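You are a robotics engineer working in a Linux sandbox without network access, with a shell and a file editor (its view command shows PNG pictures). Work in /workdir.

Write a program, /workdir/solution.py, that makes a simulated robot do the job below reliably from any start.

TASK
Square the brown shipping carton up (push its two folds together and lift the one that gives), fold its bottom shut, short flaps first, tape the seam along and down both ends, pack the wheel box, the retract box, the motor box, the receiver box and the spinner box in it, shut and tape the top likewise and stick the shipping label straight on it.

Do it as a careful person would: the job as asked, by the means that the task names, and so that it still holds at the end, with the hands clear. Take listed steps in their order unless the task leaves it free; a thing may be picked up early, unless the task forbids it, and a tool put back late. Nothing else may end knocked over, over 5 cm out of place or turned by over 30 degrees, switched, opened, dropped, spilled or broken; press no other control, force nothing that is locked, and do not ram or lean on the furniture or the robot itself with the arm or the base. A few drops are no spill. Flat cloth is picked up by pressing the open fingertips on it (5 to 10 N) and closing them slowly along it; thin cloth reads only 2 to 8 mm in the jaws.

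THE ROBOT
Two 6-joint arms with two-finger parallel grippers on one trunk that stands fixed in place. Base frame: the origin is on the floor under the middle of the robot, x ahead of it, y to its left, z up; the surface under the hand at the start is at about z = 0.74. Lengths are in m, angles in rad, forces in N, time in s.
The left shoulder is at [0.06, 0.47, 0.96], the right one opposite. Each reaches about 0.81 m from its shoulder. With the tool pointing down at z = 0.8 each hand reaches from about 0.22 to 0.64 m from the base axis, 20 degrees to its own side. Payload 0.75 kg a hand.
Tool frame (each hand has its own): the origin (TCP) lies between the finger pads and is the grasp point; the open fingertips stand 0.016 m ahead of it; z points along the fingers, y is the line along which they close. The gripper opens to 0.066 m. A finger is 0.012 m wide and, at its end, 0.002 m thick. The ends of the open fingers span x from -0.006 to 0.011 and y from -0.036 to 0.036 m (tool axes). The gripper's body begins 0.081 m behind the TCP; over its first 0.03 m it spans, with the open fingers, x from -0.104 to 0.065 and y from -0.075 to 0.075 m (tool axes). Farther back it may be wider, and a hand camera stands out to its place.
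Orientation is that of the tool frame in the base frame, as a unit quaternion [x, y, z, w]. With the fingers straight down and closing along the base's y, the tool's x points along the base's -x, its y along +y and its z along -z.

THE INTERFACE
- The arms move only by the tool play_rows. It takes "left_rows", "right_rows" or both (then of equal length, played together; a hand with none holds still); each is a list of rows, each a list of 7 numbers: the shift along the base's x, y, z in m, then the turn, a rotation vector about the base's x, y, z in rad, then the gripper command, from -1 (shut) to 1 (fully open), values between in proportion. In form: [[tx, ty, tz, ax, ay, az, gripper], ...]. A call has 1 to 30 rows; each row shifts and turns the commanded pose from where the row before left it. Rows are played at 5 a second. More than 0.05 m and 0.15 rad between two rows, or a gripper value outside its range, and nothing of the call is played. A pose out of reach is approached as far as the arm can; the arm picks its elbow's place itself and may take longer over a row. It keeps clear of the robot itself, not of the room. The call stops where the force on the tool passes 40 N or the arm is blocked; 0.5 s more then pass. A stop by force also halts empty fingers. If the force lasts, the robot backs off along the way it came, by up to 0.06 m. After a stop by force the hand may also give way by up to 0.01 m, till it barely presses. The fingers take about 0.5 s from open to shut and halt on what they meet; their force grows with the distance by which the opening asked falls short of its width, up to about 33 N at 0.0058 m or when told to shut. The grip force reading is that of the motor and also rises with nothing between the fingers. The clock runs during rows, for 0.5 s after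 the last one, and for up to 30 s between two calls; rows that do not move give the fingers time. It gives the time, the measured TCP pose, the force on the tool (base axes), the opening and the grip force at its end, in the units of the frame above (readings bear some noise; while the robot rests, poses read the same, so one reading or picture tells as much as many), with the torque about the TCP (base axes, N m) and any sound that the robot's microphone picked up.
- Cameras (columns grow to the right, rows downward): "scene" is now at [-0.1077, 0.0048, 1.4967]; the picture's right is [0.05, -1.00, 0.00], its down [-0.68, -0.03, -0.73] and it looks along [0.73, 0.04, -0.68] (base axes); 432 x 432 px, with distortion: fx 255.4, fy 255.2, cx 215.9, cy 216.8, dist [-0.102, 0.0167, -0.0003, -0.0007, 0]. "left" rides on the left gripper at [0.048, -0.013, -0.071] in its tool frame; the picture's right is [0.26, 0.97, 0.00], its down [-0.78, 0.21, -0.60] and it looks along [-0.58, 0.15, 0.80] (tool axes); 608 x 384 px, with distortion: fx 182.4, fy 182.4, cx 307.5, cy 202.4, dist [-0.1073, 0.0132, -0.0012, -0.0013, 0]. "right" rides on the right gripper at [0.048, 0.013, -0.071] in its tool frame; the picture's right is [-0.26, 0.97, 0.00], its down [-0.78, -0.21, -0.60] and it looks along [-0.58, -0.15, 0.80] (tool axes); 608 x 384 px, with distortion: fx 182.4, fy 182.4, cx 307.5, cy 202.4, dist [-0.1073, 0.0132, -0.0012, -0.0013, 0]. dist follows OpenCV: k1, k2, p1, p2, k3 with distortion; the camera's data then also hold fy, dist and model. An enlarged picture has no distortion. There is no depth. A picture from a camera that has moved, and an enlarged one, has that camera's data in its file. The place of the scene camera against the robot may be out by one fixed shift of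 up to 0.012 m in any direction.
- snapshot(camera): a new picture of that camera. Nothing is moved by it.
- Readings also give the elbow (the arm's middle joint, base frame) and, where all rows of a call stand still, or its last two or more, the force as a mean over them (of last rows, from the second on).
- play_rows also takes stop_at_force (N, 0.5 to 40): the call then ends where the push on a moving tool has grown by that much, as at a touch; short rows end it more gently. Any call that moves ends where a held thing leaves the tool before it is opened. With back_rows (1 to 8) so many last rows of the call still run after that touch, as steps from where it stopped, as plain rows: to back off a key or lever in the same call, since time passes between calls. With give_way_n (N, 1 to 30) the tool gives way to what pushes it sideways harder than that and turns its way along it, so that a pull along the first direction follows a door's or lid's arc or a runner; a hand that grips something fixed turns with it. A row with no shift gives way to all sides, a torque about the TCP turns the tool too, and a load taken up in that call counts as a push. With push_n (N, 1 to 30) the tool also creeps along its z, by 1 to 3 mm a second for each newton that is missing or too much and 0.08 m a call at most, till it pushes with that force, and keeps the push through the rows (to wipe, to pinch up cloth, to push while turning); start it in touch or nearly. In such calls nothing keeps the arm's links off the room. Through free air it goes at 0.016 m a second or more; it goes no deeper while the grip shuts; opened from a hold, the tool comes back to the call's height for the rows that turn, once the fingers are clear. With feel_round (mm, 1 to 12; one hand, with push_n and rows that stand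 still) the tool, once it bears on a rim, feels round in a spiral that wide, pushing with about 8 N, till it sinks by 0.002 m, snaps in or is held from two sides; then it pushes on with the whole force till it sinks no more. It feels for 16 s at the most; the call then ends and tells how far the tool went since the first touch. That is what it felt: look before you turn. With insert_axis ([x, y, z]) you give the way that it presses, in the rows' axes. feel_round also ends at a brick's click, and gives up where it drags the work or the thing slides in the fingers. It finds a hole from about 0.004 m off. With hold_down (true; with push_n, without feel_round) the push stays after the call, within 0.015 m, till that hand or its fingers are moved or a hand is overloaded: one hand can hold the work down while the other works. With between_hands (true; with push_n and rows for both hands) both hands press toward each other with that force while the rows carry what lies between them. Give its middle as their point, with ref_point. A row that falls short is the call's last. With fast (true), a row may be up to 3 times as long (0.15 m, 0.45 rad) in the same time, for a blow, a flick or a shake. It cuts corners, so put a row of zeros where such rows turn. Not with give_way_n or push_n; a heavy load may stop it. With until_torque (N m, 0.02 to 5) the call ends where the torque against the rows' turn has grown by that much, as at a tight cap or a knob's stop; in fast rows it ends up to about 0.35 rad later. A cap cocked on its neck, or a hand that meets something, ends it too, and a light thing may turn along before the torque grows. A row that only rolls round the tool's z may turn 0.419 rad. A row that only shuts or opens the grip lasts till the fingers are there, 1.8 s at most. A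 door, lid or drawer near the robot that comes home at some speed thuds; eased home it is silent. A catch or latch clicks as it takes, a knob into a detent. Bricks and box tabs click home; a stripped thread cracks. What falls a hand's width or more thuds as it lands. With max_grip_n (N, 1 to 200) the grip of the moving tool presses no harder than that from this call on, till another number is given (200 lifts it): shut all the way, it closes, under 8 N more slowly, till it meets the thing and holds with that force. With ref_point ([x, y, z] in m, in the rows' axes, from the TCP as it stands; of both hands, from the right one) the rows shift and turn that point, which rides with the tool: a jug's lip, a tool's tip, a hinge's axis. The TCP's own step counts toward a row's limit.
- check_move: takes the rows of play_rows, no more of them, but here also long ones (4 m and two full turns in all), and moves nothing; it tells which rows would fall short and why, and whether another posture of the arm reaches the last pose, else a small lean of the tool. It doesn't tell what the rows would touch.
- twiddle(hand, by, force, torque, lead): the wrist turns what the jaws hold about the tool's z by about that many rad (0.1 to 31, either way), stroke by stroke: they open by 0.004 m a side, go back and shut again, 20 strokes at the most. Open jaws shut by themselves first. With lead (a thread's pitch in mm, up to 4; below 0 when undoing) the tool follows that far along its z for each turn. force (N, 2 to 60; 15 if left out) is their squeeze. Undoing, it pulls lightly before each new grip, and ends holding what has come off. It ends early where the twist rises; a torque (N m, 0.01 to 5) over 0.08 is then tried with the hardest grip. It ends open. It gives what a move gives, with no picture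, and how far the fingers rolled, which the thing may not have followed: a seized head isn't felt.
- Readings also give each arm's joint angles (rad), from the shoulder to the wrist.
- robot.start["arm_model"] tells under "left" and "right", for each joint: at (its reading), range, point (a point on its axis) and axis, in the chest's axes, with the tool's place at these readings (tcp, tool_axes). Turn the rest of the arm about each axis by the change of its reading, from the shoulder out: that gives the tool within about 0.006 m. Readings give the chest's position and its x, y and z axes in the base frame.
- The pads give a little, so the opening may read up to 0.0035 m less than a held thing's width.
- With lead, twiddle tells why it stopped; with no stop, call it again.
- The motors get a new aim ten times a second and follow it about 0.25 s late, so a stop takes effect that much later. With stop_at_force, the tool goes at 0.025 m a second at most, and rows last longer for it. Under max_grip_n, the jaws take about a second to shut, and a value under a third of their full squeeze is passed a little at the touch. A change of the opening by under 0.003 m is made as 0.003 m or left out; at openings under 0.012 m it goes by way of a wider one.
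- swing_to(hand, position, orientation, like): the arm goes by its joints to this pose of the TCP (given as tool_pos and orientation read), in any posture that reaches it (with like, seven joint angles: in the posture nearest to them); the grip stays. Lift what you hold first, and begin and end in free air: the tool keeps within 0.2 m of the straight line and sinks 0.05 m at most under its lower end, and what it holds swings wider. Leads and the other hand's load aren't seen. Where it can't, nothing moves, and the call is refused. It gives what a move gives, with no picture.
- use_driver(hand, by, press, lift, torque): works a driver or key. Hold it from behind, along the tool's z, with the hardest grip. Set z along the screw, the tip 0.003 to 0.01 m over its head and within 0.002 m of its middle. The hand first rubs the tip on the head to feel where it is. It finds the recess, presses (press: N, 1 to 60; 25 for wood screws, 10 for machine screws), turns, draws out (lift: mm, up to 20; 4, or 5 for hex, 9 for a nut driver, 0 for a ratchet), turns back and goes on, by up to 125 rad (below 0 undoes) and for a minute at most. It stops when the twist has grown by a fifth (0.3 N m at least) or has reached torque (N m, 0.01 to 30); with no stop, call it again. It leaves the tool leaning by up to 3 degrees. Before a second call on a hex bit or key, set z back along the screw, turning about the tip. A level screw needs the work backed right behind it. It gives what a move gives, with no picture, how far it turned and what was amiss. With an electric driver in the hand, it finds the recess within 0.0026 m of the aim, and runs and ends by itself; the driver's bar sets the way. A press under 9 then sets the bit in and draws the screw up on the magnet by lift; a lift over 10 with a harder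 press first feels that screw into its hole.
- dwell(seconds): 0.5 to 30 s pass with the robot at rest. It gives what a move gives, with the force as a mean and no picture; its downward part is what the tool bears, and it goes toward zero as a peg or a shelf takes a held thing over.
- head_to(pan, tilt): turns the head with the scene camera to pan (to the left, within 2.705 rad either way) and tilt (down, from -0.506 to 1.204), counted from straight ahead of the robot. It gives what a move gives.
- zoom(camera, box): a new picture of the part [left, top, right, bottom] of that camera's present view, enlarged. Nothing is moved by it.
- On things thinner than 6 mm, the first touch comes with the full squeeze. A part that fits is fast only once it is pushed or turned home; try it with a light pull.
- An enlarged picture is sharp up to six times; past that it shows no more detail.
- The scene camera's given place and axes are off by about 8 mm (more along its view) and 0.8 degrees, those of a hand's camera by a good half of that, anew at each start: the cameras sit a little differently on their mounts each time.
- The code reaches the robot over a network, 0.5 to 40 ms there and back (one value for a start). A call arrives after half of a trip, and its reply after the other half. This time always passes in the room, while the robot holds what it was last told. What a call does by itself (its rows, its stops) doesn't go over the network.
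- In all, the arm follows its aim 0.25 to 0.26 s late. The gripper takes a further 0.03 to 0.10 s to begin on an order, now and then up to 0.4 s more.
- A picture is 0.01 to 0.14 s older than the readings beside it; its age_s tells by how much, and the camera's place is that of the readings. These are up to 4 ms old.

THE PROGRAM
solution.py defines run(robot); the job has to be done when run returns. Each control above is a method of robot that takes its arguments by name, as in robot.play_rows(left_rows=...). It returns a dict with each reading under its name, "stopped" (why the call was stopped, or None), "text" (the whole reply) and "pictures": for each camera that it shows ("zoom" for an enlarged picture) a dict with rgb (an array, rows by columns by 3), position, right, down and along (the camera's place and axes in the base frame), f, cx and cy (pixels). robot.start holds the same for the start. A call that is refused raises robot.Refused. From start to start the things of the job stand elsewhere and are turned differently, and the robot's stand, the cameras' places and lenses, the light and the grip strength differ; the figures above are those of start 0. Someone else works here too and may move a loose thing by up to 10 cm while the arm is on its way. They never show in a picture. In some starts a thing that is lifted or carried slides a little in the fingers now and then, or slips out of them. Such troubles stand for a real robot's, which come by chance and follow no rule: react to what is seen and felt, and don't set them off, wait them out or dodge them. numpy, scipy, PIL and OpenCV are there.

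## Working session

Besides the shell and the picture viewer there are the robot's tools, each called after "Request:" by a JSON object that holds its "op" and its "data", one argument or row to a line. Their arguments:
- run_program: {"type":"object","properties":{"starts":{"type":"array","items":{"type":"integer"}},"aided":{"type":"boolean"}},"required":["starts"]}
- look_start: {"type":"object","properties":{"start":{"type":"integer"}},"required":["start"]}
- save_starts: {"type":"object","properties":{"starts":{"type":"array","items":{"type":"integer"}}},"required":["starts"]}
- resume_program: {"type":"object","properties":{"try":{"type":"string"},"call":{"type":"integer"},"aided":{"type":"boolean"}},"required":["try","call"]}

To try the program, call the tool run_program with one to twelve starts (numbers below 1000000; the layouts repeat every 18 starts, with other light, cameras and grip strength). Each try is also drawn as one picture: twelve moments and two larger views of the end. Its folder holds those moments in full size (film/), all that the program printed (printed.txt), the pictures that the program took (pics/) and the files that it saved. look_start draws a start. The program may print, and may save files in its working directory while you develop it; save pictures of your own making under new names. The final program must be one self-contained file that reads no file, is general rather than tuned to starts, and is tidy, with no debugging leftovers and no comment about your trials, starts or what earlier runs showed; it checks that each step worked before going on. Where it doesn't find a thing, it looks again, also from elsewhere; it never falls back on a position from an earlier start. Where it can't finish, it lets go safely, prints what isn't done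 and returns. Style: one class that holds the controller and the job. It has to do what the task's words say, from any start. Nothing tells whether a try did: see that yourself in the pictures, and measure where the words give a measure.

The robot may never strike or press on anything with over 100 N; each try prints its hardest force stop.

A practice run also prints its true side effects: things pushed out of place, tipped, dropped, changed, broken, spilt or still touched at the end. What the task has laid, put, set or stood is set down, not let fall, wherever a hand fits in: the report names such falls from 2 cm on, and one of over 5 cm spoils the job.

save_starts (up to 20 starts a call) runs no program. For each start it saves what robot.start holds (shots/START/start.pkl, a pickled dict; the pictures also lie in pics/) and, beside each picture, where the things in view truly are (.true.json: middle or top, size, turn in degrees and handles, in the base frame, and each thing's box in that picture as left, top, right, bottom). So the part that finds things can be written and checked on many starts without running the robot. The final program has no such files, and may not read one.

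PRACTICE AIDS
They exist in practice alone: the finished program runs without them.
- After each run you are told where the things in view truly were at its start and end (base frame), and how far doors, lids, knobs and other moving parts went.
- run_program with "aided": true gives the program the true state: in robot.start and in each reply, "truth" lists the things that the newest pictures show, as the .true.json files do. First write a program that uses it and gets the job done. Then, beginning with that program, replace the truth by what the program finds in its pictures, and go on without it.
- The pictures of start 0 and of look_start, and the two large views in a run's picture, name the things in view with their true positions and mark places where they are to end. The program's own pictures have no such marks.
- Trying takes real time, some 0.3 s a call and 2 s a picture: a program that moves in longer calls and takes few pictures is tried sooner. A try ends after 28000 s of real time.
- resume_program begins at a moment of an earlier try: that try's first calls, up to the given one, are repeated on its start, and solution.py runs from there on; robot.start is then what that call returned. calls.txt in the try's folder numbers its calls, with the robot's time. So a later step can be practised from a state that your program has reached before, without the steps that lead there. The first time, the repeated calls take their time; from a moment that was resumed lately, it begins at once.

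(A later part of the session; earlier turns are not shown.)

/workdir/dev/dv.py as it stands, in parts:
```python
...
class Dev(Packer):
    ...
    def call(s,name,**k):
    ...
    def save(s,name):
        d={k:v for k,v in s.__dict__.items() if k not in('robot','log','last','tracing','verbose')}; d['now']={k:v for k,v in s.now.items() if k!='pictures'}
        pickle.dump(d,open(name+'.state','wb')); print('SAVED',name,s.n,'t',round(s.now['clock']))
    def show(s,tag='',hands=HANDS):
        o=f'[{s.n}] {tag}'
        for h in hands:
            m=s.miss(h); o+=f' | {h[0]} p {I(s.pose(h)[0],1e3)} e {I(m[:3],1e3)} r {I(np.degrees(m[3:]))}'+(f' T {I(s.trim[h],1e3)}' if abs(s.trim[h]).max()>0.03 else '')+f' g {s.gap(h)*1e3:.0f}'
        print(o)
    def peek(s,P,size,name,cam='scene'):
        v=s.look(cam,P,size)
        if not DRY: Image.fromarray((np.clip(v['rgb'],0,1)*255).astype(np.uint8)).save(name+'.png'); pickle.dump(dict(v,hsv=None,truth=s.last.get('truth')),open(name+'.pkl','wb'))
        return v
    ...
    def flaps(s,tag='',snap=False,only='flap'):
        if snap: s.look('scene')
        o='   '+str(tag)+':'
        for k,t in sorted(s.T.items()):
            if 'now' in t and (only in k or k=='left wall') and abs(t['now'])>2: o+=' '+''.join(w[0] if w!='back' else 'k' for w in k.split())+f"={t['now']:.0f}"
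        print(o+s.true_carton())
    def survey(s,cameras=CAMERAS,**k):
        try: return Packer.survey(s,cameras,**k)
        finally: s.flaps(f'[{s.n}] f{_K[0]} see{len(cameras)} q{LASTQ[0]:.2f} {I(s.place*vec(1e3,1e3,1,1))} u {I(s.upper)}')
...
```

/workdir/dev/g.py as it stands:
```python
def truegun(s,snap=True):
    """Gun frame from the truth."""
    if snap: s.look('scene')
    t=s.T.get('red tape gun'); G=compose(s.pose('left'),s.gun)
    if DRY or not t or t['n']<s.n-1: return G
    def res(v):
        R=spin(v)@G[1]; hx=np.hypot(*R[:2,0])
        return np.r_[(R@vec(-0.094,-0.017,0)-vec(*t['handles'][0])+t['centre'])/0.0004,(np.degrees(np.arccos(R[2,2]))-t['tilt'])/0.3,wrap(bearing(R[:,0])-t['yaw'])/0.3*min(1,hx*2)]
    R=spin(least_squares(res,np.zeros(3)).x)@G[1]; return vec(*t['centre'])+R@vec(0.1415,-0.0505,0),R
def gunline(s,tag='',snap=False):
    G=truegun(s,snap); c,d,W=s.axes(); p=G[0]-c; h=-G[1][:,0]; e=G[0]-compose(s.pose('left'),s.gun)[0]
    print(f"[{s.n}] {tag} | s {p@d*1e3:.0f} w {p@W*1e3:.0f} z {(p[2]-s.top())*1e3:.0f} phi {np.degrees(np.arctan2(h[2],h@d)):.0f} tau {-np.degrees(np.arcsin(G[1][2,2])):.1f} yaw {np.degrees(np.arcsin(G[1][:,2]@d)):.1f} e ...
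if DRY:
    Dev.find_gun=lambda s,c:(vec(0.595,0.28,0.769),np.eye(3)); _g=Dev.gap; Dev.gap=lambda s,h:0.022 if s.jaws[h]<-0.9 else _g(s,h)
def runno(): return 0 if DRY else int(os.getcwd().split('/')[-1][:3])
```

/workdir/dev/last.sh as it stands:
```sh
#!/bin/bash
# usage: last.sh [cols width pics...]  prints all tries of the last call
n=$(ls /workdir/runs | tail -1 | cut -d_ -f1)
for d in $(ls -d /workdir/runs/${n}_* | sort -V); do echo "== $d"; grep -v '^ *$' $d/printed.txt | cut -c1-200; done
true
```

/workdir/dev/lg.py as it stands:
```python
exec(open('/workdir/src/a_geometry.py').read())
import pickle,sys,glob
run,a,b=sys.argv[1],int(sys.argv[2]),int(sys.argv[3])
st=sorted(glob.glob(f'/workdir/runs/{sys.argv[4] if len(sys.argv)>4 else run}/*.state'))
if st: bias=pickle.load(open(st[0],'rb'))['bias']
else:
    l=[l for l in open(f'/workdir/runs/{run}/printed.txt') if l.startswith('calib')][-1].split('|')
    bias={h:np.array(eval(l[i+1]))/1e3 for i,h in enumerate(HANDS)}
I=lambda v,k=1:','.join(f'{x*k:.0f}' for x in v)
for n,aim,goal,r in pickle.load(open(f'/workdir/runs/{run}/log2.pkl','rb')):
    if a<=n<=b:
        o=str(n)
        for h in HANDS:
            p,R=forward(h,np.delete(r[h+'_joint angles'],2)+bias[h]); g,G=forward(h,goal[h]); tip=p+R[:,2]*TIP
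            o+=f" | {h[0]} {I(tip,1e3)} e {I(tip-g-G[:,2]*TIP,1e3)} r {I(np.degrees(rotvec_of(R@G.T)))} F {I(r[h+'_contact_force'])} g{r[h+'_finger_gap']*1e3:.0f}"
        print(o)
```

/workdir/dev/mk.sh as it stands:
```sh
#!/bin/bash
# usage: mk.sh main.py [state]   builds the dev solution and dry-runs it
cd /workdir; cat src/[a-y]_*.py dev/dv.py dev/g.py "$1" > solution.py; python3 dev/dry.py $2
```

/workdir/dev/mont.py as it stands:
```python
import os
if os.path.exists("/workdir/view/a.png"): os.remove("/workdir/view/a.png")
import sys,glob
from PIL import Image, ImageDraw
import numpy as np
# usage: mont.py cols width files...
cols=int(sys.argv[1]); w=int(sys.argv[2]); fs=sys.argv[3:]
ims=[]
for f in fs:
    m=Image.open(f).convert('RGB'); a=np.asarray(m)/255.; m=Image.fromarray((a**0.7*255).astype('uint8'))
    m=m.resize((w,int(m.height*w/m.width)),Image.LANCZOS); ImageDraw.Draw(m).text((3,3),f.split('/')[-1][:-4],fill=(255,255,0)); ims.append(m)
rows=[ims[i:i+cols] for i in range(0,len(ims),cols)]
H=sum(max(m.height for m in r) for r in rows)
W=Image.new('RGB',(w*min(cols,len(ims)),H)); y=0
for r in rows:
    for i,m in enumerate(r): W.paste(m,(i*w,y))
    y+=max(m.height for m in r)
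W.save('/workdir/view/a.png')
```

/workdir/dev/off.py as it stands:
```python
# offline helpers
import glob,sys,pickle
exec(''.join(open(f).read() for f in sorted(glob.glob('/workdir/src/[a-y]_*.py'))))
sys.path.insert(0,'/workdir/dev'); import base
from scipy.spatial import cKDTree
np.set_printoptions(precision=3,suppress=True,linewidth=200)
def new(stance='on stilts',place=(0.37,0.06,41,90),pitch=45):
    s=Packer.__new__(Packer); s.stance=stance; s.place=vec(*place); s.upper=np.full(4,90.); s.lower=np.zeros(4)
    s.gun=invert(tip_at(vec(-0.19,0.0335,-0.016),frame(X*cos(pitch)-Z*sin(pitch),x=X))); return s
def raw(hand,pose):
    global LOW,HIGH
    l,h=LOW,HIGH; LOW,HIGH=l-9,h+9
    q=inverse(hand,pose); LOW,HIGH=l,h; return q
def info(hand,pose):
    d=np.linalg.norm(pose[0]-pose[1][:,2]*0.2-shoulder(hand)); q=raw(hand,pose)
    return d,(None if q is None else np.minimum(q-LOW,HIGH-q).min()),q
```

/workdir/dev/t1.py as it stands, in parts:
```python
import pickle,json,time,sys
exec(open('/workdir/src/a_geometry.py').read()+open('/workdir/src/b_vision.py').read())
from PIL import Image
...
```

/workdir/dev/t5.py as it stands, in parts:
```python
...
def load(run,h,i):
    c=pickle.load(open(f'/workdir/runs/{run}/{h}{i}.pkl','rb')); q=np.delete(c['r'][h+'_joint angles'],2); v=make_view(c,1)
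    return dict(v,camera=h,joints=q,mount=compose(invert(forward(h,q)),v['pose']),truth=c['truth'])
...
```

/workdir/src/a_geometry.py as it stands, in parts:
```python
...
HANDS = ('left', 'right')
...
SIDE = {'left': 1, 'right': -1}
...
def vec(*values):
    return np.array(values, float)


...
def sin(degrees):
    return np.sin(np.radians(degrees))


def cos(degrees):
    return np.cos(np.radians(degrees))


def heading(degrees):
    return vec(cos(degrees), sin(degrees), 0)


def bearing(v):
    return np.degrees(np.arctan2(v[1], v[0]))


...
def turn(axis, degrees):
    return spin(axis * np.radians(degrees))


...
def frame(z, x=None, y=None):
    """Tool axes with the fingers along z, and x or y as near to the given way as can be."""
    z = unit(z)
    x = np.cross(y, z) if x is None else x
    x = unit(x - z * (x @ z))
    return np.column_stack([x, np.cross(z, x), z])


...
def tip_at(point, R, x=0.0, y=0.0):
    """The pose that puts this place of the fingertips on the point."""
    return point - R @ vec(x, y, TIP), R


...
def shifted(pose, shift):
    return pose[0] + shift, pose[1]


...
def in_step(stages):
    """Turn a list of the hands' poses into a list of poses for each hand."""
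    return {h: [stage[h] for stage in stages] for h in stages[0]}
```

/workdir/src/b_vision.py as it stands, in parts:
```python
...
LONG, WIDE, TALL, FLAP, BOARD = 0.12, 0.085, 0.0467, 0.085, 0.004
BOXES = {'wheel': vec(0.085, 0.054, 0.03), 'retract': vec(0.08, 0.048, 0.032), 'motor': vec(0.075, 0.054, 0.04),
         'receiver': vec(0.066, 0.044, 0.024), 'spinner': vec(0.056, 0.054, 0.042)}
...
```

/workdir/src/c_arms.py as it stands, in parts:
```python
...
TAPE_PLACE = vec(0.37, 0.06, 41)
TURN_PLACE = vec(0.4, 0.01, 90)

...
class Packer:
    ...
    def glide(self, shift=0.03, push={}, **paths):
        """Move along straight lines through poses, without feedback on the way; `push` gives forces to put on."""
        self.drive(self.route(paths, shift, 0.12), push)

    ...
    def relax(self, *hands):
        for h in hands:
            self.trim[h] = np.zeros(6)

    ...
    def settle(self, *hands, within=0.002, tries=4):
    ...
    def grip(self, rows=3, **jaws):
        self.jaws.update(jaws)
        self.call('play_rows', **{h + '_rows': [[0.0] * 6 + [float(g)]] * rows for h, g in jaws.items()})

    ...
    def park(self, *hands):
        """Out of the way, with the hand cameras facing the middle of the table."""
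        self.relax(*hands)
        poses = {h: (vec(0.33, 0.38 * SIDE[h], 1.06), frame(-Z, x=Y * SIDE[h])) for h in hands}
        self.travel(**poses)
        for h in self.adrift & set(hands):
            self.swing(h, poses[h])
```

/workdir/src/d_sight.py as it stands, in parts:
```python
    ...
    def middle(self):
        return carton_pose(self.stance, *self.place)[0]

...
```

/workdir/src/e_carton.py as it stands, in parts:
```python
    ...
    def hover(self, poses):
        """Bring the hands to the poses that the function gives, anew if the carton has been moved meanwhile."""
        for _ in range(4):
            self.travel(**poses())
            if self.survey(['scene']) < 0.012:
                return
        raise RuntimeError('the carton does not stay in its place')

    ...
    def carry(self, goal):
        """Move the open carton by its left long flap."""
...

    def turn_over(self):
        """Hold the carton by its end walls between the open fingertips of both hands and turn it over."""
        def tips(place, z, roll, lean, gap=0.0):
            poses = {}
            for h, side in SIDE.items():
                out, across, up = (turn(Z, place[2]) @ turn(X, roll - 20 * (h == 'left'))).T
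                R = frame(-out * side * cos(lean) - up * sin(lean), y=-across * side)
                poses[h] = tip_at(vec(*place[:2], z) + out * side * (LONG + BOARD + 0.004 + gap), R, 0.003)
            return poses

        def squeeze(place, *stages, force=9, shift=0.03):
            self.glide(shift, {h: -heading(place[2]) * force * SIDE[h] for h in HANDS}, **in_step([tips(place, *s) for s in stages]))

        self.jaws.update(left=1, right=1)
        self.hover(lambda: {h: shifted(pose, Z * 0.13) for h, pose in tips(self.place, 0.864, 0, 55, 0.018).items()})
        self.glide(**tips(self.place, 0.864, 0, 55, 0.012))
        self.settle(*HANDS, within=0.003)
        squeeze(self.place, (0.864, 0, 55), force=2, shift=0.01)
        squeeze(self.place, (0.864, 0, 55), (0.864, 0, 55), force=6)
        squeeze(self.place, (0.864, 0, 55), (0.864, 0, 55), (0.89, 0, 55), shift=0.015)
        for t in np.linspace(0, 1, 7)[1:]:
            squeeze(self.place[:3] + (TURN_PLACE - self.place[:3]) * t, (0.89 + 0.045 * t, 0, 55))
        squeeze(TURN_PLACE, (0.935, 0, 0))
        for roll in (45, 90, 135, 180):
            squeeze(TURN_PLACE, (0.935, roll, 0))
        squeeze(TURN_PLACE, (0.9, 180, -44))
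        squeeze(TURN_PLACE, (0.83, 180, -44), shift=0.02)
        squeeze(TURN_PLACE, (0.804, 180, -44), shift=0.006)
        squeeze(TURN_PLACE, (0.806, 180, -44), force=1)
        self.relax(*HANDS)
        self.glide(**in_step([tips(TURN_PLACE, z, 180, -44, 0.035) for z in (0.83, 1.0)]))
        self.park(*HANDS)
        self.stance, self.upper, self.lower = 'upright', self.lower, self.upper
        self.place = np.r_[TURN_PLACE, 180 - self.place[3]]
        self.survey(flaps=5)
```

```bash
cd /workdir; dev/last.sh | cut -c1-150; d=$(ls -d runs/* | tail -1); python3 dev/mont.py 4 300 $d/film/*.png
```

```text
== /workdir/runs/053_start5
[261]  | l p 497,149,1005 e 1,-4,-3 r 1,2,-1 g 66 | r p 264,-44,1002 e 2,0,-7 r -1,0,1 g 66
   : lw=88 true 379,48,876 yaw 39
   [263] f1 see1 q0.94 380,52,39,89 u 91,90,90,90: kbf=87 fbf=87 lbf=91 lw=88 rbf=90 true 379,48,876 yaw 39
[264]  | l p 489,148,876 e -1,-1,-2 r 1,2,-1 g 66 | r p 265,-44,875 e -1,-4,-4 r -0,0,0 g 66
   : lw=88 true 379,48,876 yaw 39
[266]  | l p 487,150,862 e -3,1,-16 r 1,2,0 T 0,-6,48,9,-53,-30 g 66 | r p 265,-43,874 e -1,-3,-5 r -1,0,1 g 66
   : lw=88 true 379,48,876 yaw 39
[268]  | l p 490,148,875 e -1,-0,-3 r 0,0,-0 T 0,-36,48,13,-54,-38 g 66 | r p 267,-39,878 e 1,1,-1 r -0,0,-0 g 66
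   : lw=88 true 379,48,876 yaw 39
[270]  | l p 481,140,877 e -0,-1,-1 r -0,-0,-0 T 0,-36,48,13,-54,-38 g 66 | r p 274,-31,875 e -1,2,-4 r -0,-0,-0 g 66
   : lw=88 true 383,49,876 yaw 40
[272]  | l p 481,140,879 e -1,-0,1 r -0,-0,-0 T 0,-36,48,13,-54,-38 g 66 | r p 274,-31,875 e -1,2,-4 r -0,0,-0 g 66
   : lw=88 true 383,49,876 yaw 40
[274]  | l p 479,141,904 e -3,-0,-0 r 0,1,-0 T 0,-36,48,13,-54,-38 g 66 | r p 272,-30,898 e -3,2,-6 r -0,1,0 g 66
   : lw=88 true 382,50,876 yaw 41
[276]  | l p 469,150,911 e -1,2,-1 r 1,0,-0 T 0,-36,48,13,-54,-38 g 66 | r p 291,-49,912 e -2,6,-1 r 1,1,-0 g 66
   : lw=88 true 373,58,876 yaw 49
[278]  | l p 457,157,918 e -1,4,-1 r 1,0,-0 T 0,-36,48,13,-54,-38 g 66 | r p 310,-67,921 e -1,7,1 r 2,1,0 g 66
   : lw=88 true 360,60,876 yaw 58
[280]  | l p 438,156,926 e -6,1,-1 r 1,-1,-3 T 0,-36,48,13,-54,-38 g 66 | r p 330,-85,926 e -2,5,-1 r -0,-0,2 g 66
   : lw=88 true 360,46,876 yaw 68
[282]  | l p 417,152,934 e -10,-2,-0 r 1,-1,-4 T 0,-36,48,13,-54,-38 g 66 | r p 348,-94,937 e -6,11,2 r 1,0,2 g 66
   : lw=88 true 367,29,876 yaw 79
[284]  | l p 399,144,947 e -12,-7,5 r 0,-2,-3 T 0,-36,48,13,-54,-38 g 66 | r p 370,-106,940 e -7,10,-2 r 0,1,2 g 66
   : lw=88 true 370,17,878 yaw 88
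[286]  | l p 383,139,952 e -12,-6,3 r 0,-2,-3 T 0,-36,48,13,-54,-38 g 66 | r p 390,-111,947 e -10,14,-3 r 0,2,2 g 66
   : lw=88 true 374,10,883 yaw 96
[288]  | l p 377,136,936 e -22,-18,-2 r 3,-1,-2 T 0,-36,48,13,-54,-38 g 66 | r p 377,-108,943 e -23,26,5 r 1,0,6 g 65
   : lw=88 true 381,0,876 yaw 102
[290]  | l p 383,134,949 e -19,-20,11 r -0,-4,-2 T 0,-36,48,13,-54,-38 g 64 | r p 390,-110,966 e -12,24,29 r 4,-5,3 g 64
   : lw=88 true 376,-2,876 yaw 102
[292]  | l p 385,130,960 e -18,-24,24 r -1,-4,-1 T 0,-36,48,13,-54,-38 g 62 | r p 401,-115,965 e -2,19,30 r 4,-3,1 g 61
   : lw=88 true 353,-6,873 yaw 102
[294]  | l p 395,135,955 e -8,-19,21 r -0,-3,1 T 0,-36,48,13,-54,-38 g 62 | r p 400,-115,954 e -3,19,22 r 3,-0,1 g 62
   : lw=88 true 329,-2,872 yaw 98
[296]  | l p 389,137,941 e -12,-17,8 r 2,-1,1 T 0,-36,48,13,-54,-38 g 65 | r p 379,-110,932 e -21,24,-0 r -1,1,4 g 66
   : lw=88 true 300,1,874 yaw 96
[298]  | l p 381,131,948 e -16,-20,39 r -3,-2,1 T 0,-36,48,13,-54,-38 g 65 | r p 381,-98,937 e -19,33,28 r 2,1,2 g 66
   : lw=88 rtf=2 true 297,-2,873 yaw 98
  <300 play_rows> stopped in row 3 (left hand): the force on the tool passed its limit at 48 N (the readings are from after the stop); the commanded p
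[300]  | l p 381,128,948 e -16,-23,110 r -4,-2,1 T 0,-36,48,13,-54,-38 g 65 | r p 384,-96,935 e -16,35,96 r 3,3,-1 g 66
   : lw=88 true 296,-5,873 yaw 97
^^^^^^^^^^^^^^^^^^^^^^^^^^^^^^^^^^^^^^^^^^^^^
  File "solution.py", line 449, in glide
    self.drive(self.route(paths, shift, 0.12), push)
    ~~~~~~~~~~^^^^^^^^^^^^^^^^^^^^^^^^^^^^^^^^^^^^^^
  File "solution.py", line 432, in drive
    raise RuntimeError(f'a move was cut short ({reply["stopped"]})')
RuntimeError: a move was cut short (stopped in row 3 (left hand): the force on the tool passed its limit at 48 N (the readings are from after the stop
```

View /workdir/view/a.png

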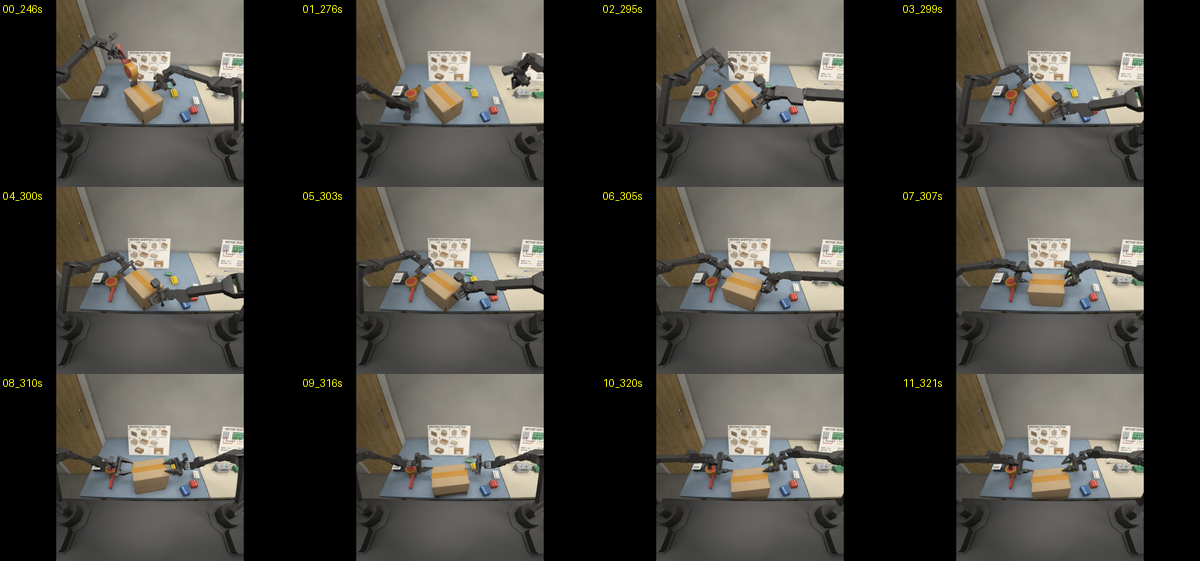

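```bash
cd /workdir; python3 dev/lg.py 053_start5 264 286 052_start5; python3 - <<'E'
import pickle,numpy as np
for n,aim,goal,r in pickle.load(open('/workdir/runs/053_start5/log2.pkl','rb')):
    if 268<=n<=276: print(n,[np.round((aim[h][0]-r[h+'_tool_pos'])*1e3) for h in('left','right')])
E
python3 dev/mont.py 2 600 runs/053_start5/film/0[34]*.png
```

```text
264 | l 484,139,864 e -2,-0,-2 r 1,2,-1 F 1,0,3 g66 | r 272,-38,862 e -1,-4,-4 r -0,0,0 F 0,-0,3 g66
266 | l 483,141,849 e -4,2,-16 r 1,2,0 F 12,-4,-4 g66 | r 272,-37,861 e -1,-3,-5 r -1,0,1 F -1,-6,1 g66
268 | l 485,139,863 e -1,-0,-3 r 0,0,-0 F 3,-1,-5 g66 | r 274,-33,865 e 1,1,-1 r -0,0,-0 F 0,0,-4 g66
270 | l 476,131,865 e -1,-1,-1 r -0,-0,-0 F 15,-3,-2 g66 | r 281,-25,862 e -1,2,-4 r -0,-0,-0 F -5,-8,2 g66
272 | l 477,131,867 e -0,-0,1 r -0,-0,-0 F 17,0,-3 g66 | r 281,-25,862 e -1,2,-4 r -0,0,-0 F -3,2,-3 g66
274 | l 474,131,891 e -3,-0,-0 r 0,1,-0 F 13,7,-5 g66 | r 279,-24,885 e -3,2,-6 r -0,1,0 F -10,-9,-6 g66
276 | l 466,140,898 e -1,2,-1 r 1,0,-0 F 20,6,-2 g66 | r 297,-42,898 e -2,6,-1 r 1,1,-0 F -6,-1,-2 g66
278 | l 455,147,906 e -1,4,-1 r 1,0,-0 F 16,7,-2 g66 | r 315,-59,908 e -1,7,2 r 2,1,0 F -3,-1,-1 g66
280 | l 437,146,913 e -6,1,-1 r 1,-1,-3 F 13,8,-2 g66 | r 334,-77,913 e -2,6,-1 r -0,-0,2 F -5,-9,-5 g66
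282 | l 419,142,921 e -11,-2,-0 r 1,-1,-4 F 12,5,-2 g66 | r 350,-85,924 e -7,11,2 r 1,0,2 F -6,-13,3 g66
284 | l 402,134,935 e -12,-7,6 r 0,-2,-3 F 8,5,2 g66 | r 371,-97,927 e -8,10,-2 r 0,1,2 F -6,-12,-1 g66
286 | l 387,129,940 e -12,-6,3 r 0,-2,-3 F 5,4,-2 g66 | r 389,-102,934 e -11,14,-3 r 0,2,2 F -5,-11,-1 g66
268 [array([ 3., -1., 14.]), array([-1.,  5., 12.])]
270 [array([ -7., -10.,  11.]), array([6., 2., 5.])]
272 [array([-24., -26.,  10.]), array([12., -0., 15.])]
274 [array([-36., -39.,  13.]), array([21.,  1., 23.])]
276 [array([-37., -38.,  11.]), array([11.,  2., 16.])]
```

```bash
cd /workdir; cat > dev/m5.py <<'E'
def main(robot,S):
    s=Dev(robot,'052_start5/parked'); S.append(s)
    def tips(place,z,lean,gap=0.0,b=45):
        poses={}
        for h,side in SIDE.items():
            out,across,up=(turn(Z,place[2])@turn(X,-b*side)).T
            R=frame(-out*side*cos(lean)-up*sin(lean),y=-across*side)
            poses[h]=tip_at(vec(*place[:2],z)+out*side*(LONG+BOARD+0.005*sin(lean)+gap),R,0.003)
        return poses
    def squeeze(place,*stages,force=9,shift=0.03):
        s.glide(shift,{h:-heading(place[2])*force*SIDE[h] for h in HANDS},**in_step([tips(place,*x) for x in stages]))
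    s.jaws.update(left=0.5,right=0.5)
    s.hover(lambda:{h:shifted(p,Z*0.13) for h,p in tips(s.place,0.87,40,0.018).items()})
    for lean,F in ((40,9),(25,9),(10,9),(0,9),(25,16)):
        s.glide(**tips(s.place,0.87,lean,0.012)); s.settle(*HANDS,within=0.004)
        squeeze(s.place,(0.87,lean),force=2,shift=0.01)
        squeeze(s.place,(0.87,lean),(0.87,lean),(0.87,lean),(0.89,lean),force=F,shift=0.01)
        s.show(f'lean {lean} F {F}'); s.flaps(only='top',snap=True); s.call('dwell',seconds=2); s.flaps(only='top',snap=True)
        squeeze(s.place,(0.87,lean),force=F,shift=0.01); squeeze(s.place,(0.87,lean),force=1)
        s.relax(*HANDS); s.glide(**tips(s.place,0.87,lean,0.015)); s.survey(['scene'])
E
dev/mk.sh dev/m5.py 052_start5/parked 2>&1 | grep -i 'dry\|error'
```

```text
DRY 262 left q [ 0.3   0.77  1.3   1.13  1.38 -2.98] [ 0.3   0.82  1.31  1.14  1.35 -3.03]
DRY 263 left q [ 0.3   0.82  1.31  1.14  1.35 -3.03] [ 0.3   0.79  1.3   1.14  1.36 -3.03]
DRY 264 left q [ 0.3   0.79  1.3   1.14  1.36 -3.03] [ 0.3   0.82  1.31  1.14  1.35 -3.03]
DRY 265 left q [ 0.3   0.82  1.31  1.14  1.35 -3.03] [ 0.3   0.79  1.3   1.14  1.36 -3.03]
DRY 266 left q [ 0.3   0.79  1.3   1.14  1.36 -3.03] [ 0.3   0.82  1.31  1.14  1.35 -3.03]
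DRY 267 left q [ 0.3   0.82  1.31  1.14  1.35 -3.03] [ 0.33  0.78  1.33  1.15  1.35 -3.04]
DRY 267 left q [ 0.33  0.78  1.33  1.15  1.35 -3.04] [ 0.34  0.77  1.35  1.16  1.34 -3.05]
DRY 268 left q [ 0.34  0.77  1.35  1.16  1.34 -3.05] [ 0.41  0.8   1.34  1.15  1.37 -3.04]
DRY 268 left q [ 0.41  0.8   1.34  1.15  1.37 -3.04] [ 0.41  0.8   1.34  1.15  1.37 -3.04]
DRY 268 left q [ 0.41  0.8   1.34  1.15  1.37 -3.04] [ 0.41  0.8   1.34  1.15  1.37 -3.04]
DRY 268 left q [ 0.41  0.8   1.34  1.15  1.37 -3.04] [ 0.41  0.76  1.34  1.15  1.38 -3.02]
DRY 272 left q [ 0.41  0.77  1.35  1.15  1.37 -3.02] [ 0.41  0.79  1.35  1.16  1.37 -3.03]
DRY 272 left q [ 0.41  0.79  1.35  1.16  1.37 -3.03] [ 0.41  0.8   1.35  1.16  1.36 -3.05]
DRY 273 left q [ 0.41  0.8   1.35  1.16  1.36 -3.05] [ 0.37  0.78  1.35  1.15  1.35 -3.04]
DRY 273 left q [ 0.37  0.78  1.35  1.15  1.35 -3.04] [ 0.33  0.77  1.34  1.15  1.33 -3.04]
DRY Traceback (most recent call last):
    raise RuntimeError(f'the {hand} hand cannot reach {pose[0].round(3)}')
RuntimeError: the right hand cannot reach [ 0.268 -0.05   0.878]
dry ok 276
```

```bash
cd /workdir; cat > dev/q1.py <<'E'
exec(open('/workdir/dev/off.py').read())
def tips(h,place,z,lean,b):
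    side=SIDE[h]; out,across,up=(turn(Z,place[2])@turn(X,b)).T
    R=frame(-out*side*cos(lean)-up*sin(lean),y=-across*side)
    return tip_at(vec(*place[:2],z)+out*side*(LONG+BOARD+0.004),R,0.003)
for place in ((0.38,0.05,39),(0.39,0.03,65),(0.4,0.01,90)):
  for h in HANDS:
    for b in ((0,-20,-45) if h=='left' else (0,30,60)):
        o=f'{place[2]} {h} b{b}'
        for lean in (0,15,30,45):
            d,m,q=info(h,tips(h,place,0.87,lean,b)); o+=f' | {d:.2f} '+('none' if q is None else ','.join(f'{v:.1f}' for v in q[2:]))
        print(o)
E
python3 dev/q1.py
```

```text
39 left b0 | 0.63 none | 0.62 none | 0.61 none | 0.59 0.6,0.7,1.8,-2.0
39 left b-20 | 0.63 none | 0.60 0.4,1.2,2.0,-2.2 | 0.57 0.9,1.0,1.7,-2.4 | 0.55 1.1,0.8,1.5,-2.4
39 left b-45 | 0.63 none | 0.58 0.7,1.2,1.9,-2.8 | 0.54 1.1,1.2,1.6,-3.0 | 0.49 1.4,1.1,1.3,-3.0
39 right b0 | 0.32 2.2,-2.4,1.4,3.0 | 0.32 2.2,-2.3,1.0,2.8 | 0.33 2.2,-2.0,0.6,2.5 | 0.37 2.0,-1.3,0.4,1.7
39 right b30 | 0.32 2.2,-2.4,1.4,-2.8 | 0.30 2.3,-2.6,1.0,-2.8 | 0.30 2.3,-2.8,0.6,-2.8 | 0.33 2.2,2.9,0.2,-2.3
39 right b60 | 0.32 2.2,-2.4,1.4,-2.3 | 0.29 2.3,-2.8,1.2,-2.2 | 0.29 2.4,3.1,1.0,-2.0 | 0.31 2.3,2.5,0.8,-1.7
65 left b0 | 0.50 1.4,1.4,1.7,-2.4 | 0.49 1.4,1.3,1.5,-2.3 | 0.49 1.5,1.1,1.4,-2.1 | 0.49 1.5,0.8,1.2,-2.0
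65 left b-20 | 0.50 1.4,1.4,1.7,-2.7 | 0.47 1.5,1.3,1.5,-2.7 | 0.45 1.7,1.2,1.2,-2.6 | 0.44 1.7,1.1,1.0,-2.4
65 left b-45 | 0.50 1.4,1.4,1.7,3.1 | 0.45 1.7,1.5,1.4,3.1 | 0.41 1.8,1.5,1.1,3.0 | 0.38 2.0,1.6,0.8,3.0
65 right b0 | 0.28 2.4,2.8,1.4,-3.1 | 0.27 2.4,2.8,1.0,-3.0 | 0.29 2.3,2.6,0.5,-2.8 | 0.33 2.2,1.6,0.2,-1.8
65 right b30 | 0.28 2.4,2.8,1.4,-2.6 | 0.28 2.4,2.5,1.1,-2.4 | 0.31 2.2,2.1,0.8,-2.0 | 0.36 2.1,1.5,0.7,-1.4
65 right b60 | 0.28 2.4,2.8,1.4,-2.0 | 0.30 2.3,2.4,1.2,-1.9 | 0.34 2.2,1.9,1.1,-1.6 | 0.38 2.0,1.5,1.1,-1.3
90 left b0 | 0.37 2.0,1.9,1.4,-2.8 | 0.36 2.1,1.7,1.2,-2.6 | 0.37 2.0,1.5,0.9,-2.3 | 0.39 1.9,1.1,0.8,-1.9
90 left b-20 | 0.37 2.0,1.9,1.4,-3.1 | 0.34 2.1,1.9,1.1,-3.0 | 0.34 2.2,1.8,0.8,-2.8 | 0.34 2.1,1.5,0.5,-2.5
90 left b-45 | 0.37 2.0,1.9,1.4,2.7 | 0.33 2.2,2.0,1.2,2.7 | 0.30 2.3,2.3,0.9,2.7 | 0.29 2.3,2.6,0.5,2.5
90 right b0 | 0.38 2.0,1.9,1.4,-2.7 | 0.37 2.0,1.8,1.1,-2.6 | 0.38 2.0,1.5,0.9,-2.3 | 0.40 1.9,1.1,0.8,-1.8
90 right b30 | 0.38 2.0,1.9,1.4,-2.2 | 0.40 1.9,1.6,1.2,-2.0 | 0.43 1.8,1.3,1.2,-1.7 | 0.47 1.6,1.0,1.2,-1.4
90 right b60 | 0.38 2.0,1.9,1.4,-1.7 | 0.42 1.8,1.6,1.4,-1.5 | 0.47 1.6,1.3,1.5,-1.2 | 0.52 1.3,1.1,1.6,-1.0
```

```bash
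cd /workdir; cat > dev/m5.py <<'E'
def main(robot,S):
    s=Dev(robot,'052_start5/parked'); S.append(s)
    def tips(place,z,lean,gap=0.0,b=0):
        poses={}
        for h,side in SIDE.items():
            out,across,up=(turn(Z,place[2])@turn(X,-b*(side>0))).T
            R=frame(-out*side*cos(lean)-up*sin(lean),y=-across*side)
            poses[h]=tip_at(vec(*place[:2],z)+out*side*(LONG+BOARD+0.005*sin(lean)+gap),R,0.003)
        return poses
    def squeeze(place,*stages,force=9,shift=0.03):
        s.glide(shift,{h:-heading(place[2])*force*SIDE[h] for h in HANDS},**in_step([tips(place,*x) for x in stages]))
    s.jaws.update(left=1,right=1)
    s.hover(lambda:{h:shifted(p,Z*0.13) for h,p in tips(s.place,0.87,55,0.018,20).items()})
    s.glide(**tips(s.place,0.87,55,0.012,20))
    squeeze(s.place,(0.87,55,0,20),force=2,shift=0.01)
    for t in np.linspace(0,1,7):
        squeeze(s.place[:3]+(vec(0.39,0.03,90)-s.place[:3])*t,(0.87,55,0,20*(1-t)),force=5)
    s.flaps(only='top',snap=True)
    s.place[:3]=0.39,0.03,90; s.glide(**tips(s.place,0.87,55,0.02)); s.survey(['scene']); s.save('yawed')
    for lean,F in ((45,9),(30,9),(15,9),(0,9),(30,16)):
        s.glide(**tips(s.place,0.87,lean,0.012)); s.settle(*HANDS,within=0.004)
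        squeeze(s.place,(0.87,lean),force=2,shift=0.01)
        squeeze(s.place,(0.87,lean),(0.87,lean),(0.87,lean),(0.89,lean),force=F,shift=0.01)
        s.show(f'lean {lean} F {F}'); s.flaps(only='top',snap=True); s.call('dwell',seconds=2); s.flaps(only='top',snap=True)
        squeeze(s.place,(0.87,lean),force=F,shift=0.01); squeeze(s.place,(0.87,lean),force=1)
        s.relax(*HANDS); s.glide(**tips(s.place,0.87,lean,0.015)); s.survey(['scene'])
E
dev/mk.sh dev/m5.py 052_start5/parked 2>&1 | grep -i 'dry\|error'
```

```text
dry ok 340
```

Request:
{"op": "resume_program", "data": {
  "try": "052_start5",
  "call": 260,
  "aided": true
}}

```text
start 5: the program ran to its end; ended at 335 s after 47 calls; force stops 0; side effects: none; picture: runs/054_start5/film.png
truly, at the start (base frame, m): wheel box middle [0.549, -0.226, 0.755], turned 5.0 degrees; brown shipping carton inside top [0.39, 0.105, 0.828], turned -90.0 degrees; retract box middle [0.455, -0.412, 0.756], turned -5.0 degrees; motor box middle [0.296, -0.28, 0.76], turned 18.0 degrees; receiver box middle [0.636, -0.187, 0.752], turned 76.0 degrees; spinner box middle [0.356, -0.363, 0.761], turned -173.0 degrees; shipping label middle [0.52, 0.465, 0.815], turned -90.0 degrees; brown shipping carton left wall middle [0.435, 0.14, 0.749], turned to 2.0 degrees (shut 90.0, open 0.0); brown shipping carton left bottom flap middle [0.345, 0.14, 0.749], turned to 0.0 degrees (shut 90.0, open 0.0); brown shipping carton front bottom flap middle [0.341, 0.105, 0.742], turned to 0.0 degrees (shut 90.0, open 0.0); brown shipping carton left top flap middle [0.525, 0.14, 0.749], turned to 0.0 degrees (shut 90.0, open 0.0); red tape gun middle [0.454, 0.33, 0.769], turned 0.0 degrees;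 brown shipping carton back bottom flap middle [0.341, -0.065, 0.752], turned to 0.0 degrees (shut 90.0, open 0.0); brown shipping carton back wall middle [0.435, -0.065, 0.752], turned to 178.0 degrees (shut 90.0, open 0.0); brown shipping carton back top flap middle [0.529, -0.065, 0.752], turned to 0.0 degrees (shut 90.0, open 0.0); label feeder middle [0.546, 0.465, 0.777], turned -90.0 degrees
truly, at the end (base frame, m): brown shipping carton middle [0.245, 0.025, 0.876], turned -84.0 degrees; wheel box middle [0.547, -0.229, 0.755], turned 6.0 degrees; brown shipping carton inside top [0.331, 0.034, 0.921], turned -84.0 degrees; retract box middle [0.455, -0.412, 0.756], turned -5.0 degrees; motor box middle [0.296, -0.28, 0.76], turned 18.0 degrees; receiver box middle [0.636, -0.187, 0.752], turned 76.0 degrees; spinner box middle [0.356, -0.363, 0.761], turned -173.0 degrees; shipping label middle [0.52, 0.465, 0.815], turned -90.0 degrees; brown shipping carton left wall middle [0.319, 0.152, 0.876], turned to 88.0 degrees (shut 90.0, open 0.0); brown shipping carton right wall middle [0.344, -0.091, 0.876], turned to 88.0 degrees (shut 90.0, open 0.0); brown shipping carton left bottom flap middle [0.322, 0.109, 0.923], turned to 91.0 degrees (shut 90.0, open 0.0); brown shipping carton right bottom flap middle [0.341, -0.047, 0.923], turned to 89.7 degrees (shut 90.0, open 0.0); brown shipping carton right top flap middle [0.344, -0.09, 0.787], turned to 0.6 degrees (shut 90.0, open 0.0); brown shipping carton left top flap middle [0.319, 0.153, 0.787], turned to -1.1 degrees (shut 90.0, open 0.0); brown shipping carton front bottom flap middle [0.288, 0.029, 0.929], turned to 86.9 degrees (shut 90.0, open 0.0); brown shipping carton back bottom flap middle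 [0.375, 0.032, 0.93], turned to 86.7 degrees (shut 90.0, open 0.0)
truly, parts that move: brown shipping carton left wall turns from 90 (shut) to 0 (open) degrees: 2 at the start, 2 to 88 on the way, 88 at the end; brown shipping carton left bottom flap turns from 90 (shut) to 0 (open) degrees: 0 at the start, 0 to 91.3 on the way, 91 at the end; brown shipping carton front bottom flap turns from 90 (shut) to 0 (open) degrees: 0 at the start, 0 to 87 on the way, 86.9 at the end; brown shipping carton left top flap turns from 90 (shut) to 0 (open) degrees: 0 at the start, -1.1 to 0 on the way, -1.1 at the end; brown shipping carton back bottom flap turns from 90 (shut) to 0 (open) degrees: 0 at the start, 0 to 87 on the way, 86.7 at the end; brown shipping carton back wall turns from 90 (shut) to 0 (open) degrees: 178 at the start, 92 to 178 on the way, 92 at the end; brown shipping carton back top flap turns from 90 (shut) to 0 (open) degrees: 0 at the start, 0 to 0 on the way, 0 at the end; brown shipping carton front top flap turns from 90 (shut) to 0 (open) degrees: 0.6 at the start, 0.6 to 0.6 on the way, 0.6 at the end
```

```bash
cd /workdir; dev/last.sh | cut -c1-150
```

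```text
== /workdir/runs/054_start5
   [262] f1 see1 q0.93 380,52,39,89 u 91,90,90,90: kbf=87 fbf=87 lbf=91 lw=88 rbf=90 true 379,48,876 yaw 39
   : lw=88 true 328,27,876 yaw 91
   [274] f2 see1 q0.94 328,31,91,88 u 91,90,90,90: kbf=87 fbf=87 lbf=91 lw=88 rbf=90 true 328,27,876 yaw 91
SAVED yawed 274 t 305
[278] lean 45 F 9 | l p 322,167,902 e -3,-2,-2 r -0,1,-0 T 0,-1,25,41,-28,-53 g 66 | r p 325,-105,903 e -4,0,-1 r 0,1,-0 g 66
   : lw=88 true 329,28,876 yaw 92
   : lw=88 true 329,28,876 yaw 92
   [285] f3 see1 q0.90 329,33,93,88 u 91,90,90,90: kbf=87 fbf=87 lbf=91 lw=88 rbf=90 true 329,28,876 yaw 93
[289] lean 30 F 9 | l p 322,170,901 e -1,-2,1 r -1,1,-0 T -4,3,15,39,-5,-60 g 66 | r p 332,-105,895 e -3,1,-5 r 0,1,0 g 66
   : lw=88 true 330,30,876 yaw 95
   : lw=88 true 330,30,876 yaw 95
   [296] f4 see1 q0.93 330,34,95,88 u 91,90,90,90: kbf=87 fbf=87 lbf=91 lw=88 rbf=90 true 330,30,876 yaw 95
[300] lean 15 F 9 | l p 316,172,897 e -3,-2,-1 r -0,0,-1 T -5,8,14,27,0,-47 g 66 | r p 343,-104,894 e 1,2,-3 r 0,1,0 g 66
   : lw=88 true 331,31,896 yaw 96
   : lw=88 true 330,31,896 yaw 96
   [307] f5 see1 q0.94 332,35,96,88 u 91,90,90,90: kbf=87 fbf=87 lbf=91 lw=88 rbf=90 true 332,30,876 yaw 96
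9, in glide
    self.drive(self.route(paths, shift, 0.12), push)
               ~~~~~~~~~~^^^^^^^^^^^^^^^^^^^^
  File "solution.py", line 443, in route
    out[h] += [self.solve(h, between(here[h], there[h], (k + 1) / count)) for k in range(count)]
               ~~~~~~~~~~^^^^^^^^^^^^^^^^^^^^^^^^^^^^^^^^^^^^^^^^^^^^^^^^
  File "solution.py", line 403, in solve
    raise RuntimeError(f'the {hand} hand cannot reach {pose[0].round(3)}')
RuntimeError: the left hand cannot reach [0.316 0.186 0.873]
```

```bash
cd /workdir; cat > dev/m5.py <<'E'
def main(robot,S):
    s=Dev(robot,'052_start5/parked'); S.append(s)
    def tips(place,z,lean,gap=0.0,half=0.025):
        poses={}
        for h,side in SIDE.items():
            out,across,up=turn(Z,place[2]+45).T
            corner=vec(*place[:2],z)+turn(Z,place[2])@vec(LONG+BOARD,WIDE+BOARD,0)*side
            R=frame(-out*side*cos(lean)-up*sin(lean),y=-across*side)
            poses[h]=tip_at(corner+out*side*(0.005*sin(lean)+gap-half),R,0.003)
        return poses
    def squeeze(place,*stages,force=9,shift=0.03):
        s.glide(shift,{h:-heading(place[2]+35.7)*force*SIDE[h] for h in HANDS},**in_step([tips(place,*x) for x in stages]))
    s.jaws.update(left=0.5,right=0.5)
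    s.hover(lambda:{h:shifted(p,Z*0.13) for h,p in tips(s.place,0.87,55,0.025).items()})
    s.glide(**tips(s.place,0.87,55,0.018))
    squeeze(s.place,(0.87,55),force=2,shift=0.01)
    s.show('touch'); s.flaps(only='top',snap=True)
    squeeze(s.place,(0.87,55),(0.87,55),(0.87,55),(0.89,55),force=8,shift=0.01)
    s.show('lift'); s.flaps(only='top',snap=True)
    squeeze(s.place,(0.87,55),force=6,shift=0.01)
    for t in np.linspace(0,1,4):
        squeeze(s.place[:3]+(vec(0.4,0.02,60)-s.place[:3])*t,(0.87,55),force=5)
    s.flaps(only='top',snap=True)
    s.place[:3]=0.4,0.02,60; s.glide(**tips(s.place,0.87,55,0.02)); s.survey(['scene']); s.save('yawed')
    for lean,F in ((45,9),(35,9),(25,9),(15,9)):
        s.glide(**tips(s.place,0.87,lean,0.012))
        squeeze(s.place,(0.87,lean),force=2,shift=0.01)
        squeeze(s.place,(0.87,lean),(0.87,lean),(0.87,lean),(0.89,lean),force=F,shift=0.01)
        s.show(f'lean {lean} F {F}'); s.call('dwell',seconds=2); s.flaps(only='top',snap=True)
        squeeze(s.place,(0.87,lean),force=F,shift=0.01); squeeze(s.place,(0.87,lean),force=1)
        s.relax(*HANDS); s.glide(**tips(s.place,0.87,lean,0.015))
E
dev/mk.sh dev/m5.py 052_start5/parked 2>&1 | grep -i 'dry\|error'
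```

```text
dry ok 307
```

Request:
{"op": "resume_program", "data": {
  "try": "052_start5",
  "call": 260,
  "aided": true
}}

```text
start 5: the program ran to its end; ended at 314 s after 23 calls; force stops 0; side effects: none; picture: runs/055_start5/film.png
truly, at the start (base frame, m): wheel box middle [0.549, -0.226, 0.755], turned 5.0 degrees; brown shipping carton inside top [0.39, 0.105, 0.828], turned -90.0 degrees; retract box middle [0.455, -0.412, 0.756], turned -5.0 degrees; motor box middle [0.296, -0.28, 0.76], turned 18.0 degrees; receiver box middle [0.636, -0.187, 0.752], turned 76.0 degrees; spinner box middle [0.356, -0.363, 0.761], turned -173.0 degrees; shipping label middle [0.52, 0.465, 0.815], turned -90.0 degrees; brown shipping carton left wall middle [0.435, 0.14, 0.749], turned to 2.0 degrees (shut 90.0, open 0.0); brown shipping carton left bottom flap middle [0.345, 0.14, 0.749], turned to 0.0 degrees (shut 90.0, open 0.0); brown shipping carton front bottom flap middle [0.341, 0.105, 0.742], turned to 0.0 degrees (shut 90.0, open 0.0); brown shipping carton left top flap middle [0.525, 0.14, 0.749], turned to 0.0 degrees (shut 90.0, open 0.0); red tape gun middle [0.454, 0.33, 0.769], turned 0.0 degrees; brown shipping carton back bottom flap middle [0.341, -0.065, 0.752], turned to 0.0 degrees (shut 90.0, open 0.0); brown shipping carton back wall middle [0.435, -0.065, 0.752], turned to 178.0 degrees (shut 90.0, open 0.0); brown shipping carton back top flap middle [0.529, -0.065, 0.752], turned to 0.0 degrees (shut 90.0, open 0.0); label feeder middle [0.546, 0.465, 0.777], turned -90.0 degrees
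truly, at the end (base frame, m): brown shipping carton middle [0.33, 0.07, 0.876], turned -123.0 degrees; wheel box middle [0.547, -0.229, 0.755], turned 6.0 degrees; brown shipping carton inside top [0.402, 0.022, 0.921], turned -123.0 degrees; retract box middle [0.455, -0.412, 0.756], turned -5.0 degrees; motor box middle [0.296, -0.28, 0.76], turned 18.0 degrees; receiver box middle [0.636, -0.187, 0.752], turned 76.0 degrees; spinner box middle [0.356, -0.363, 0.761], turned -173.0 degrees; shipping label middle [0.52, 0.465, 0.815], turned -90.0 degrees; brown shipping carton left wall middle [0.468, 0.121, 0.876], turned to 88.2 degrees (shut 90.0, open 0.0); brown shipping carton right wall middle [0.334, -0.082, 0.876], turned to 88.2 degrees (shut 90.0, open 0.0); brown shipping carton left bottom flap middle [0.443, 0.086, 0.922], turned to 91.2 degrees (shut 90.0, open 0.0); brown shipping carton right bottom flap middle [0.358, -0.047, 0.923], turned to 89.6 degrees (shut 90.0, open 0.0); brown shipping carton back wall middle [0.472, -0.03, 0.876], turned to 91.8 degrees (shut 90.0, open 0.0); brown shipping carton right top flap middle [0.334, -0.082, 0.787], turned to 0.6 degrees (shut 90.0, open 0.0); brown shipping carton left top flap middle [0.468, 0.122, 0.787], turned to -1.1 degrees (shut 90.0, open 0.0); brown shipping carton front bottom flap middle [0.366, 0.046, 0.929], turned to 86.9 degrees (shut 90.0, open 0.0)
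truly, parts that move: brown shipping carton left wall turns from 90 (shut) to 0 (open) degrees: 2 at the start, 2 to 88.2 on the way, 88.2 at the end; brown shipping carton left bottom flap turns from 90 (shut) to 0 (open) degrees: 0 at the start, 0 to 91.3 on the way, 91.2 at the end; brown shipping carton front bottom flap turns from 90 (shut) to 0 (open) degrees: 0 at the start, 0 to 87 on the way, 86.9 at the end; brown shipping carton left top flap turns from 90 (shut) to 0 (open) degrees: 0 at the start, -1.1 to 0 on the way, -1.1 at the end; brown shipping carton back bottom flap turns from 90 (shut) to 0 (open) degrees: 0 at the start, 0 to 87 on the way, 86.9 at the end; brown shipping carton back wall turns from 90 (shut) to 0 (open) degrees: 178 at the start, 91.8 to 178 on the way, 91.8 at the end; brown shipping carton back top flap turns from 90 (shut) to 0 (open) degrees: 0 at the start, 0 to 0 on the way, 0 at the end; brown shipping carton front top flap turns from 90 (shut) to 0 (open) degrees: 0.6 at the start, 0.6 to 0.6 on the way, 0.6 at the end
```

```bash
cd /workdir; dev/last.sh | cut -c1-150
```

```text
== /workdir/runs/055_start5
   [262] f1 see1 q0.94 380,52,39,89 u 91,90,90,90: kbf=87 fbf=87 lbf=91 lw=88 rbf=90 true 379,48,876 yaw 39
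[264] touch | l p 418,187,886 e -1,2,1 r -0,2,0 g 50 | r p 339,-83,879 e -2,-2,-5 r -0,1,1 g 50
   : lw=88 true 381,49,876 yaw 38
[266] lift | l p 420,185,904 e 1,-0,-1 r 0,3,1 g 51 | r p 331,-77,895 e -11,4,-10 r -1,0,3 g 50
   : lw=88 true 378,50,893 yaw 35
   : lw=88 true 401,20,876 yaw 55
   [275] f2 see1 q0.88 398,23,57,89 u 91,90,90,90: kbf=87 fbf=87 lbf=91 lw=88 rbf=90 true 398,18,876 yaw 57
SAVED yawed 275 t 305
[278] lean 45 F 9 | l p 393,164,902 e 0,-0,-1 r -0,3,1 g 50 | r p 397,-116,892 e -7,2,-11 r -1,3,1 g 51
   : lw=88 true 399,20,894 yaw 56
  <283 play_rows> stopped in row 1 (right hand): the held thing left the tool; the commanded pose is now the measured one
.glide(**tips(s.place,0.87,lean,0.015))
                     ~~~~~~~^^^^^^^^^^^^^^^^^^^^^^^^^^^^^^^^^
  File "solution.py", line 449, in glide
    self.drive(self.route(paths, shift, 0.12), push)
    ~~~~~~~~~~^^^^^^^^^^^^^^^^^^^^^^^^^^^^^^^^^^^^^^
  File "solution.py", line 432, in drive
    raise RuntimeError(f'a move was cut short ({reply["stopped"]})')
RuntimeError: a move was cut short (stopped in row 1 (right hand): the held thing left the tool; the commanded pose is now the measured one)
```

```bash
cd /workdir; python3 - <<'E'
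p='src/e_carton.py'; s=open(p).read()
i=s.index('    def turn_over(self):')
s=s[:i]+'''    def turn_over(self):
        """Hold the carton by two opposite corners, each between the pads of a hand, and roll it about that diagonal."""
        def tips(place, z, roll, lean, gap=0.0):
            axes = turn(Z, place[2] + DIAGONAL) @ turn(X, roll) @ turn(Z, 45 - DIAGONAL)
            out, across, up = axes.T
            corner = axes @ turn(Z, -45) @ vec(LONG + BOARD, WIDE + BOARD, 0) + out * (gap - 0.017)
            return {h: tip_at(vec(*place[:2], z) + corner * side,
                              frame(-out * side * cos(lean) - up * sin(lean), y=across * side), 0.003) for h, side in SIDE.items()}

        def squeeze(place, *stages, force=9, shift=0.03):
            push = {h: -heading(place[2] + DIAGONAL) * force * SIDE[h] for h in HANDS}
            self.glide(shift, push, **in_step([tips(place, *stage) for stage in stages]))

        self.jaws.update(left=0.2, right=0.2)
        self.hover(lambda: {h: shifted(pose, Z * 0.11) for h, pose in tips(self.place, 0.86, 0, 45, 0.035).items()})
        self.glide(**tips(self.place, 0.86, 0, 45, 0.022))
        self.settle(*HANDS, within=0.005, tries=2)
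        squeeze(self.place, (0.86, 0, 45), force=2, shift=0.01)
        squeeze(self.place, (0.86, 0, 45), (0.86, 0, 45), (0.86, 0, 45), (0.9, 0, 45), shift=0.015)
        squeeze(TURN_PLACE, (0.97, 0, 0))
        squeeze(TURN_PLACE, *[(0.97, roll, 0) for roll in range(-20, -181, -20)], (0.9, -180, -38))
        squeeze(TURN_PLACE, (0.835, -180, -38), shift=0.02)
        squeeze(TURN_PLACE, (0.81, -180, -38), shift=0.006)
        squeeze(TURN_PLACE, (0.81, -180, -38), force=1)
        self.grip(left=1, right=1)
        self.relax(*HANDS)
        self.glide(**in_step([tips(TURN_PLACE, z, -180, -38, 0.04) for z in (0.84, 1.0)]))
        self.park(*HANDS)
        self.stance, self.upper, self.lower = 'upright', self.lower, self.upper
        self.place = np.r_[TURN_PLACE[:2], TURN_PLACE[2] + 2 * DIAGONAL, 180 - self.place[3]]
        self.survey(flaps=5)
'''
open(p,'w').write(s)
p='src/c_arms.py'; s=open(p).read()
s=s.replace('TURN_PLACE = vec(0.4, 0.01, 90)','TURN_PLACE = vec(0.38, 0.02, 47)')
open(p,'w').write(s)
p='src/b_vision.py'; s=open(p).read()
s=s.replace("BOXES = {","DIAGONAL = bearing(vec(LONG + BOARD, WIDE + BOARD))\nBOXES = {")
open(p,'w').write(s)
E
cat > dev/m5.py <<'E'
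def main(robot,S):
    s=Dev(robot,'052_start5/parked'); S.append(s)
    s.tracing='top'; s.turn_over(); s.tracing=''; s.save('turned'); s.carry(TAPE_PLACE); s.save('carried'); s.peek(s.middle(),0.4,'a2')
E
dev/mk.sh dev/m5.py 052_start5/parked 2>&1 | grep -i 'dry\|error' | head -20
```

```text
DRY         ~~~~^^^^^^^^^
    raise RuntimeError(f'the {hand} hand cannot reach {pose[0].round(3)}')
RuntimeError: the left hand cannot reach [ 0.302 -0.019  0.976]
dry ok 294
```

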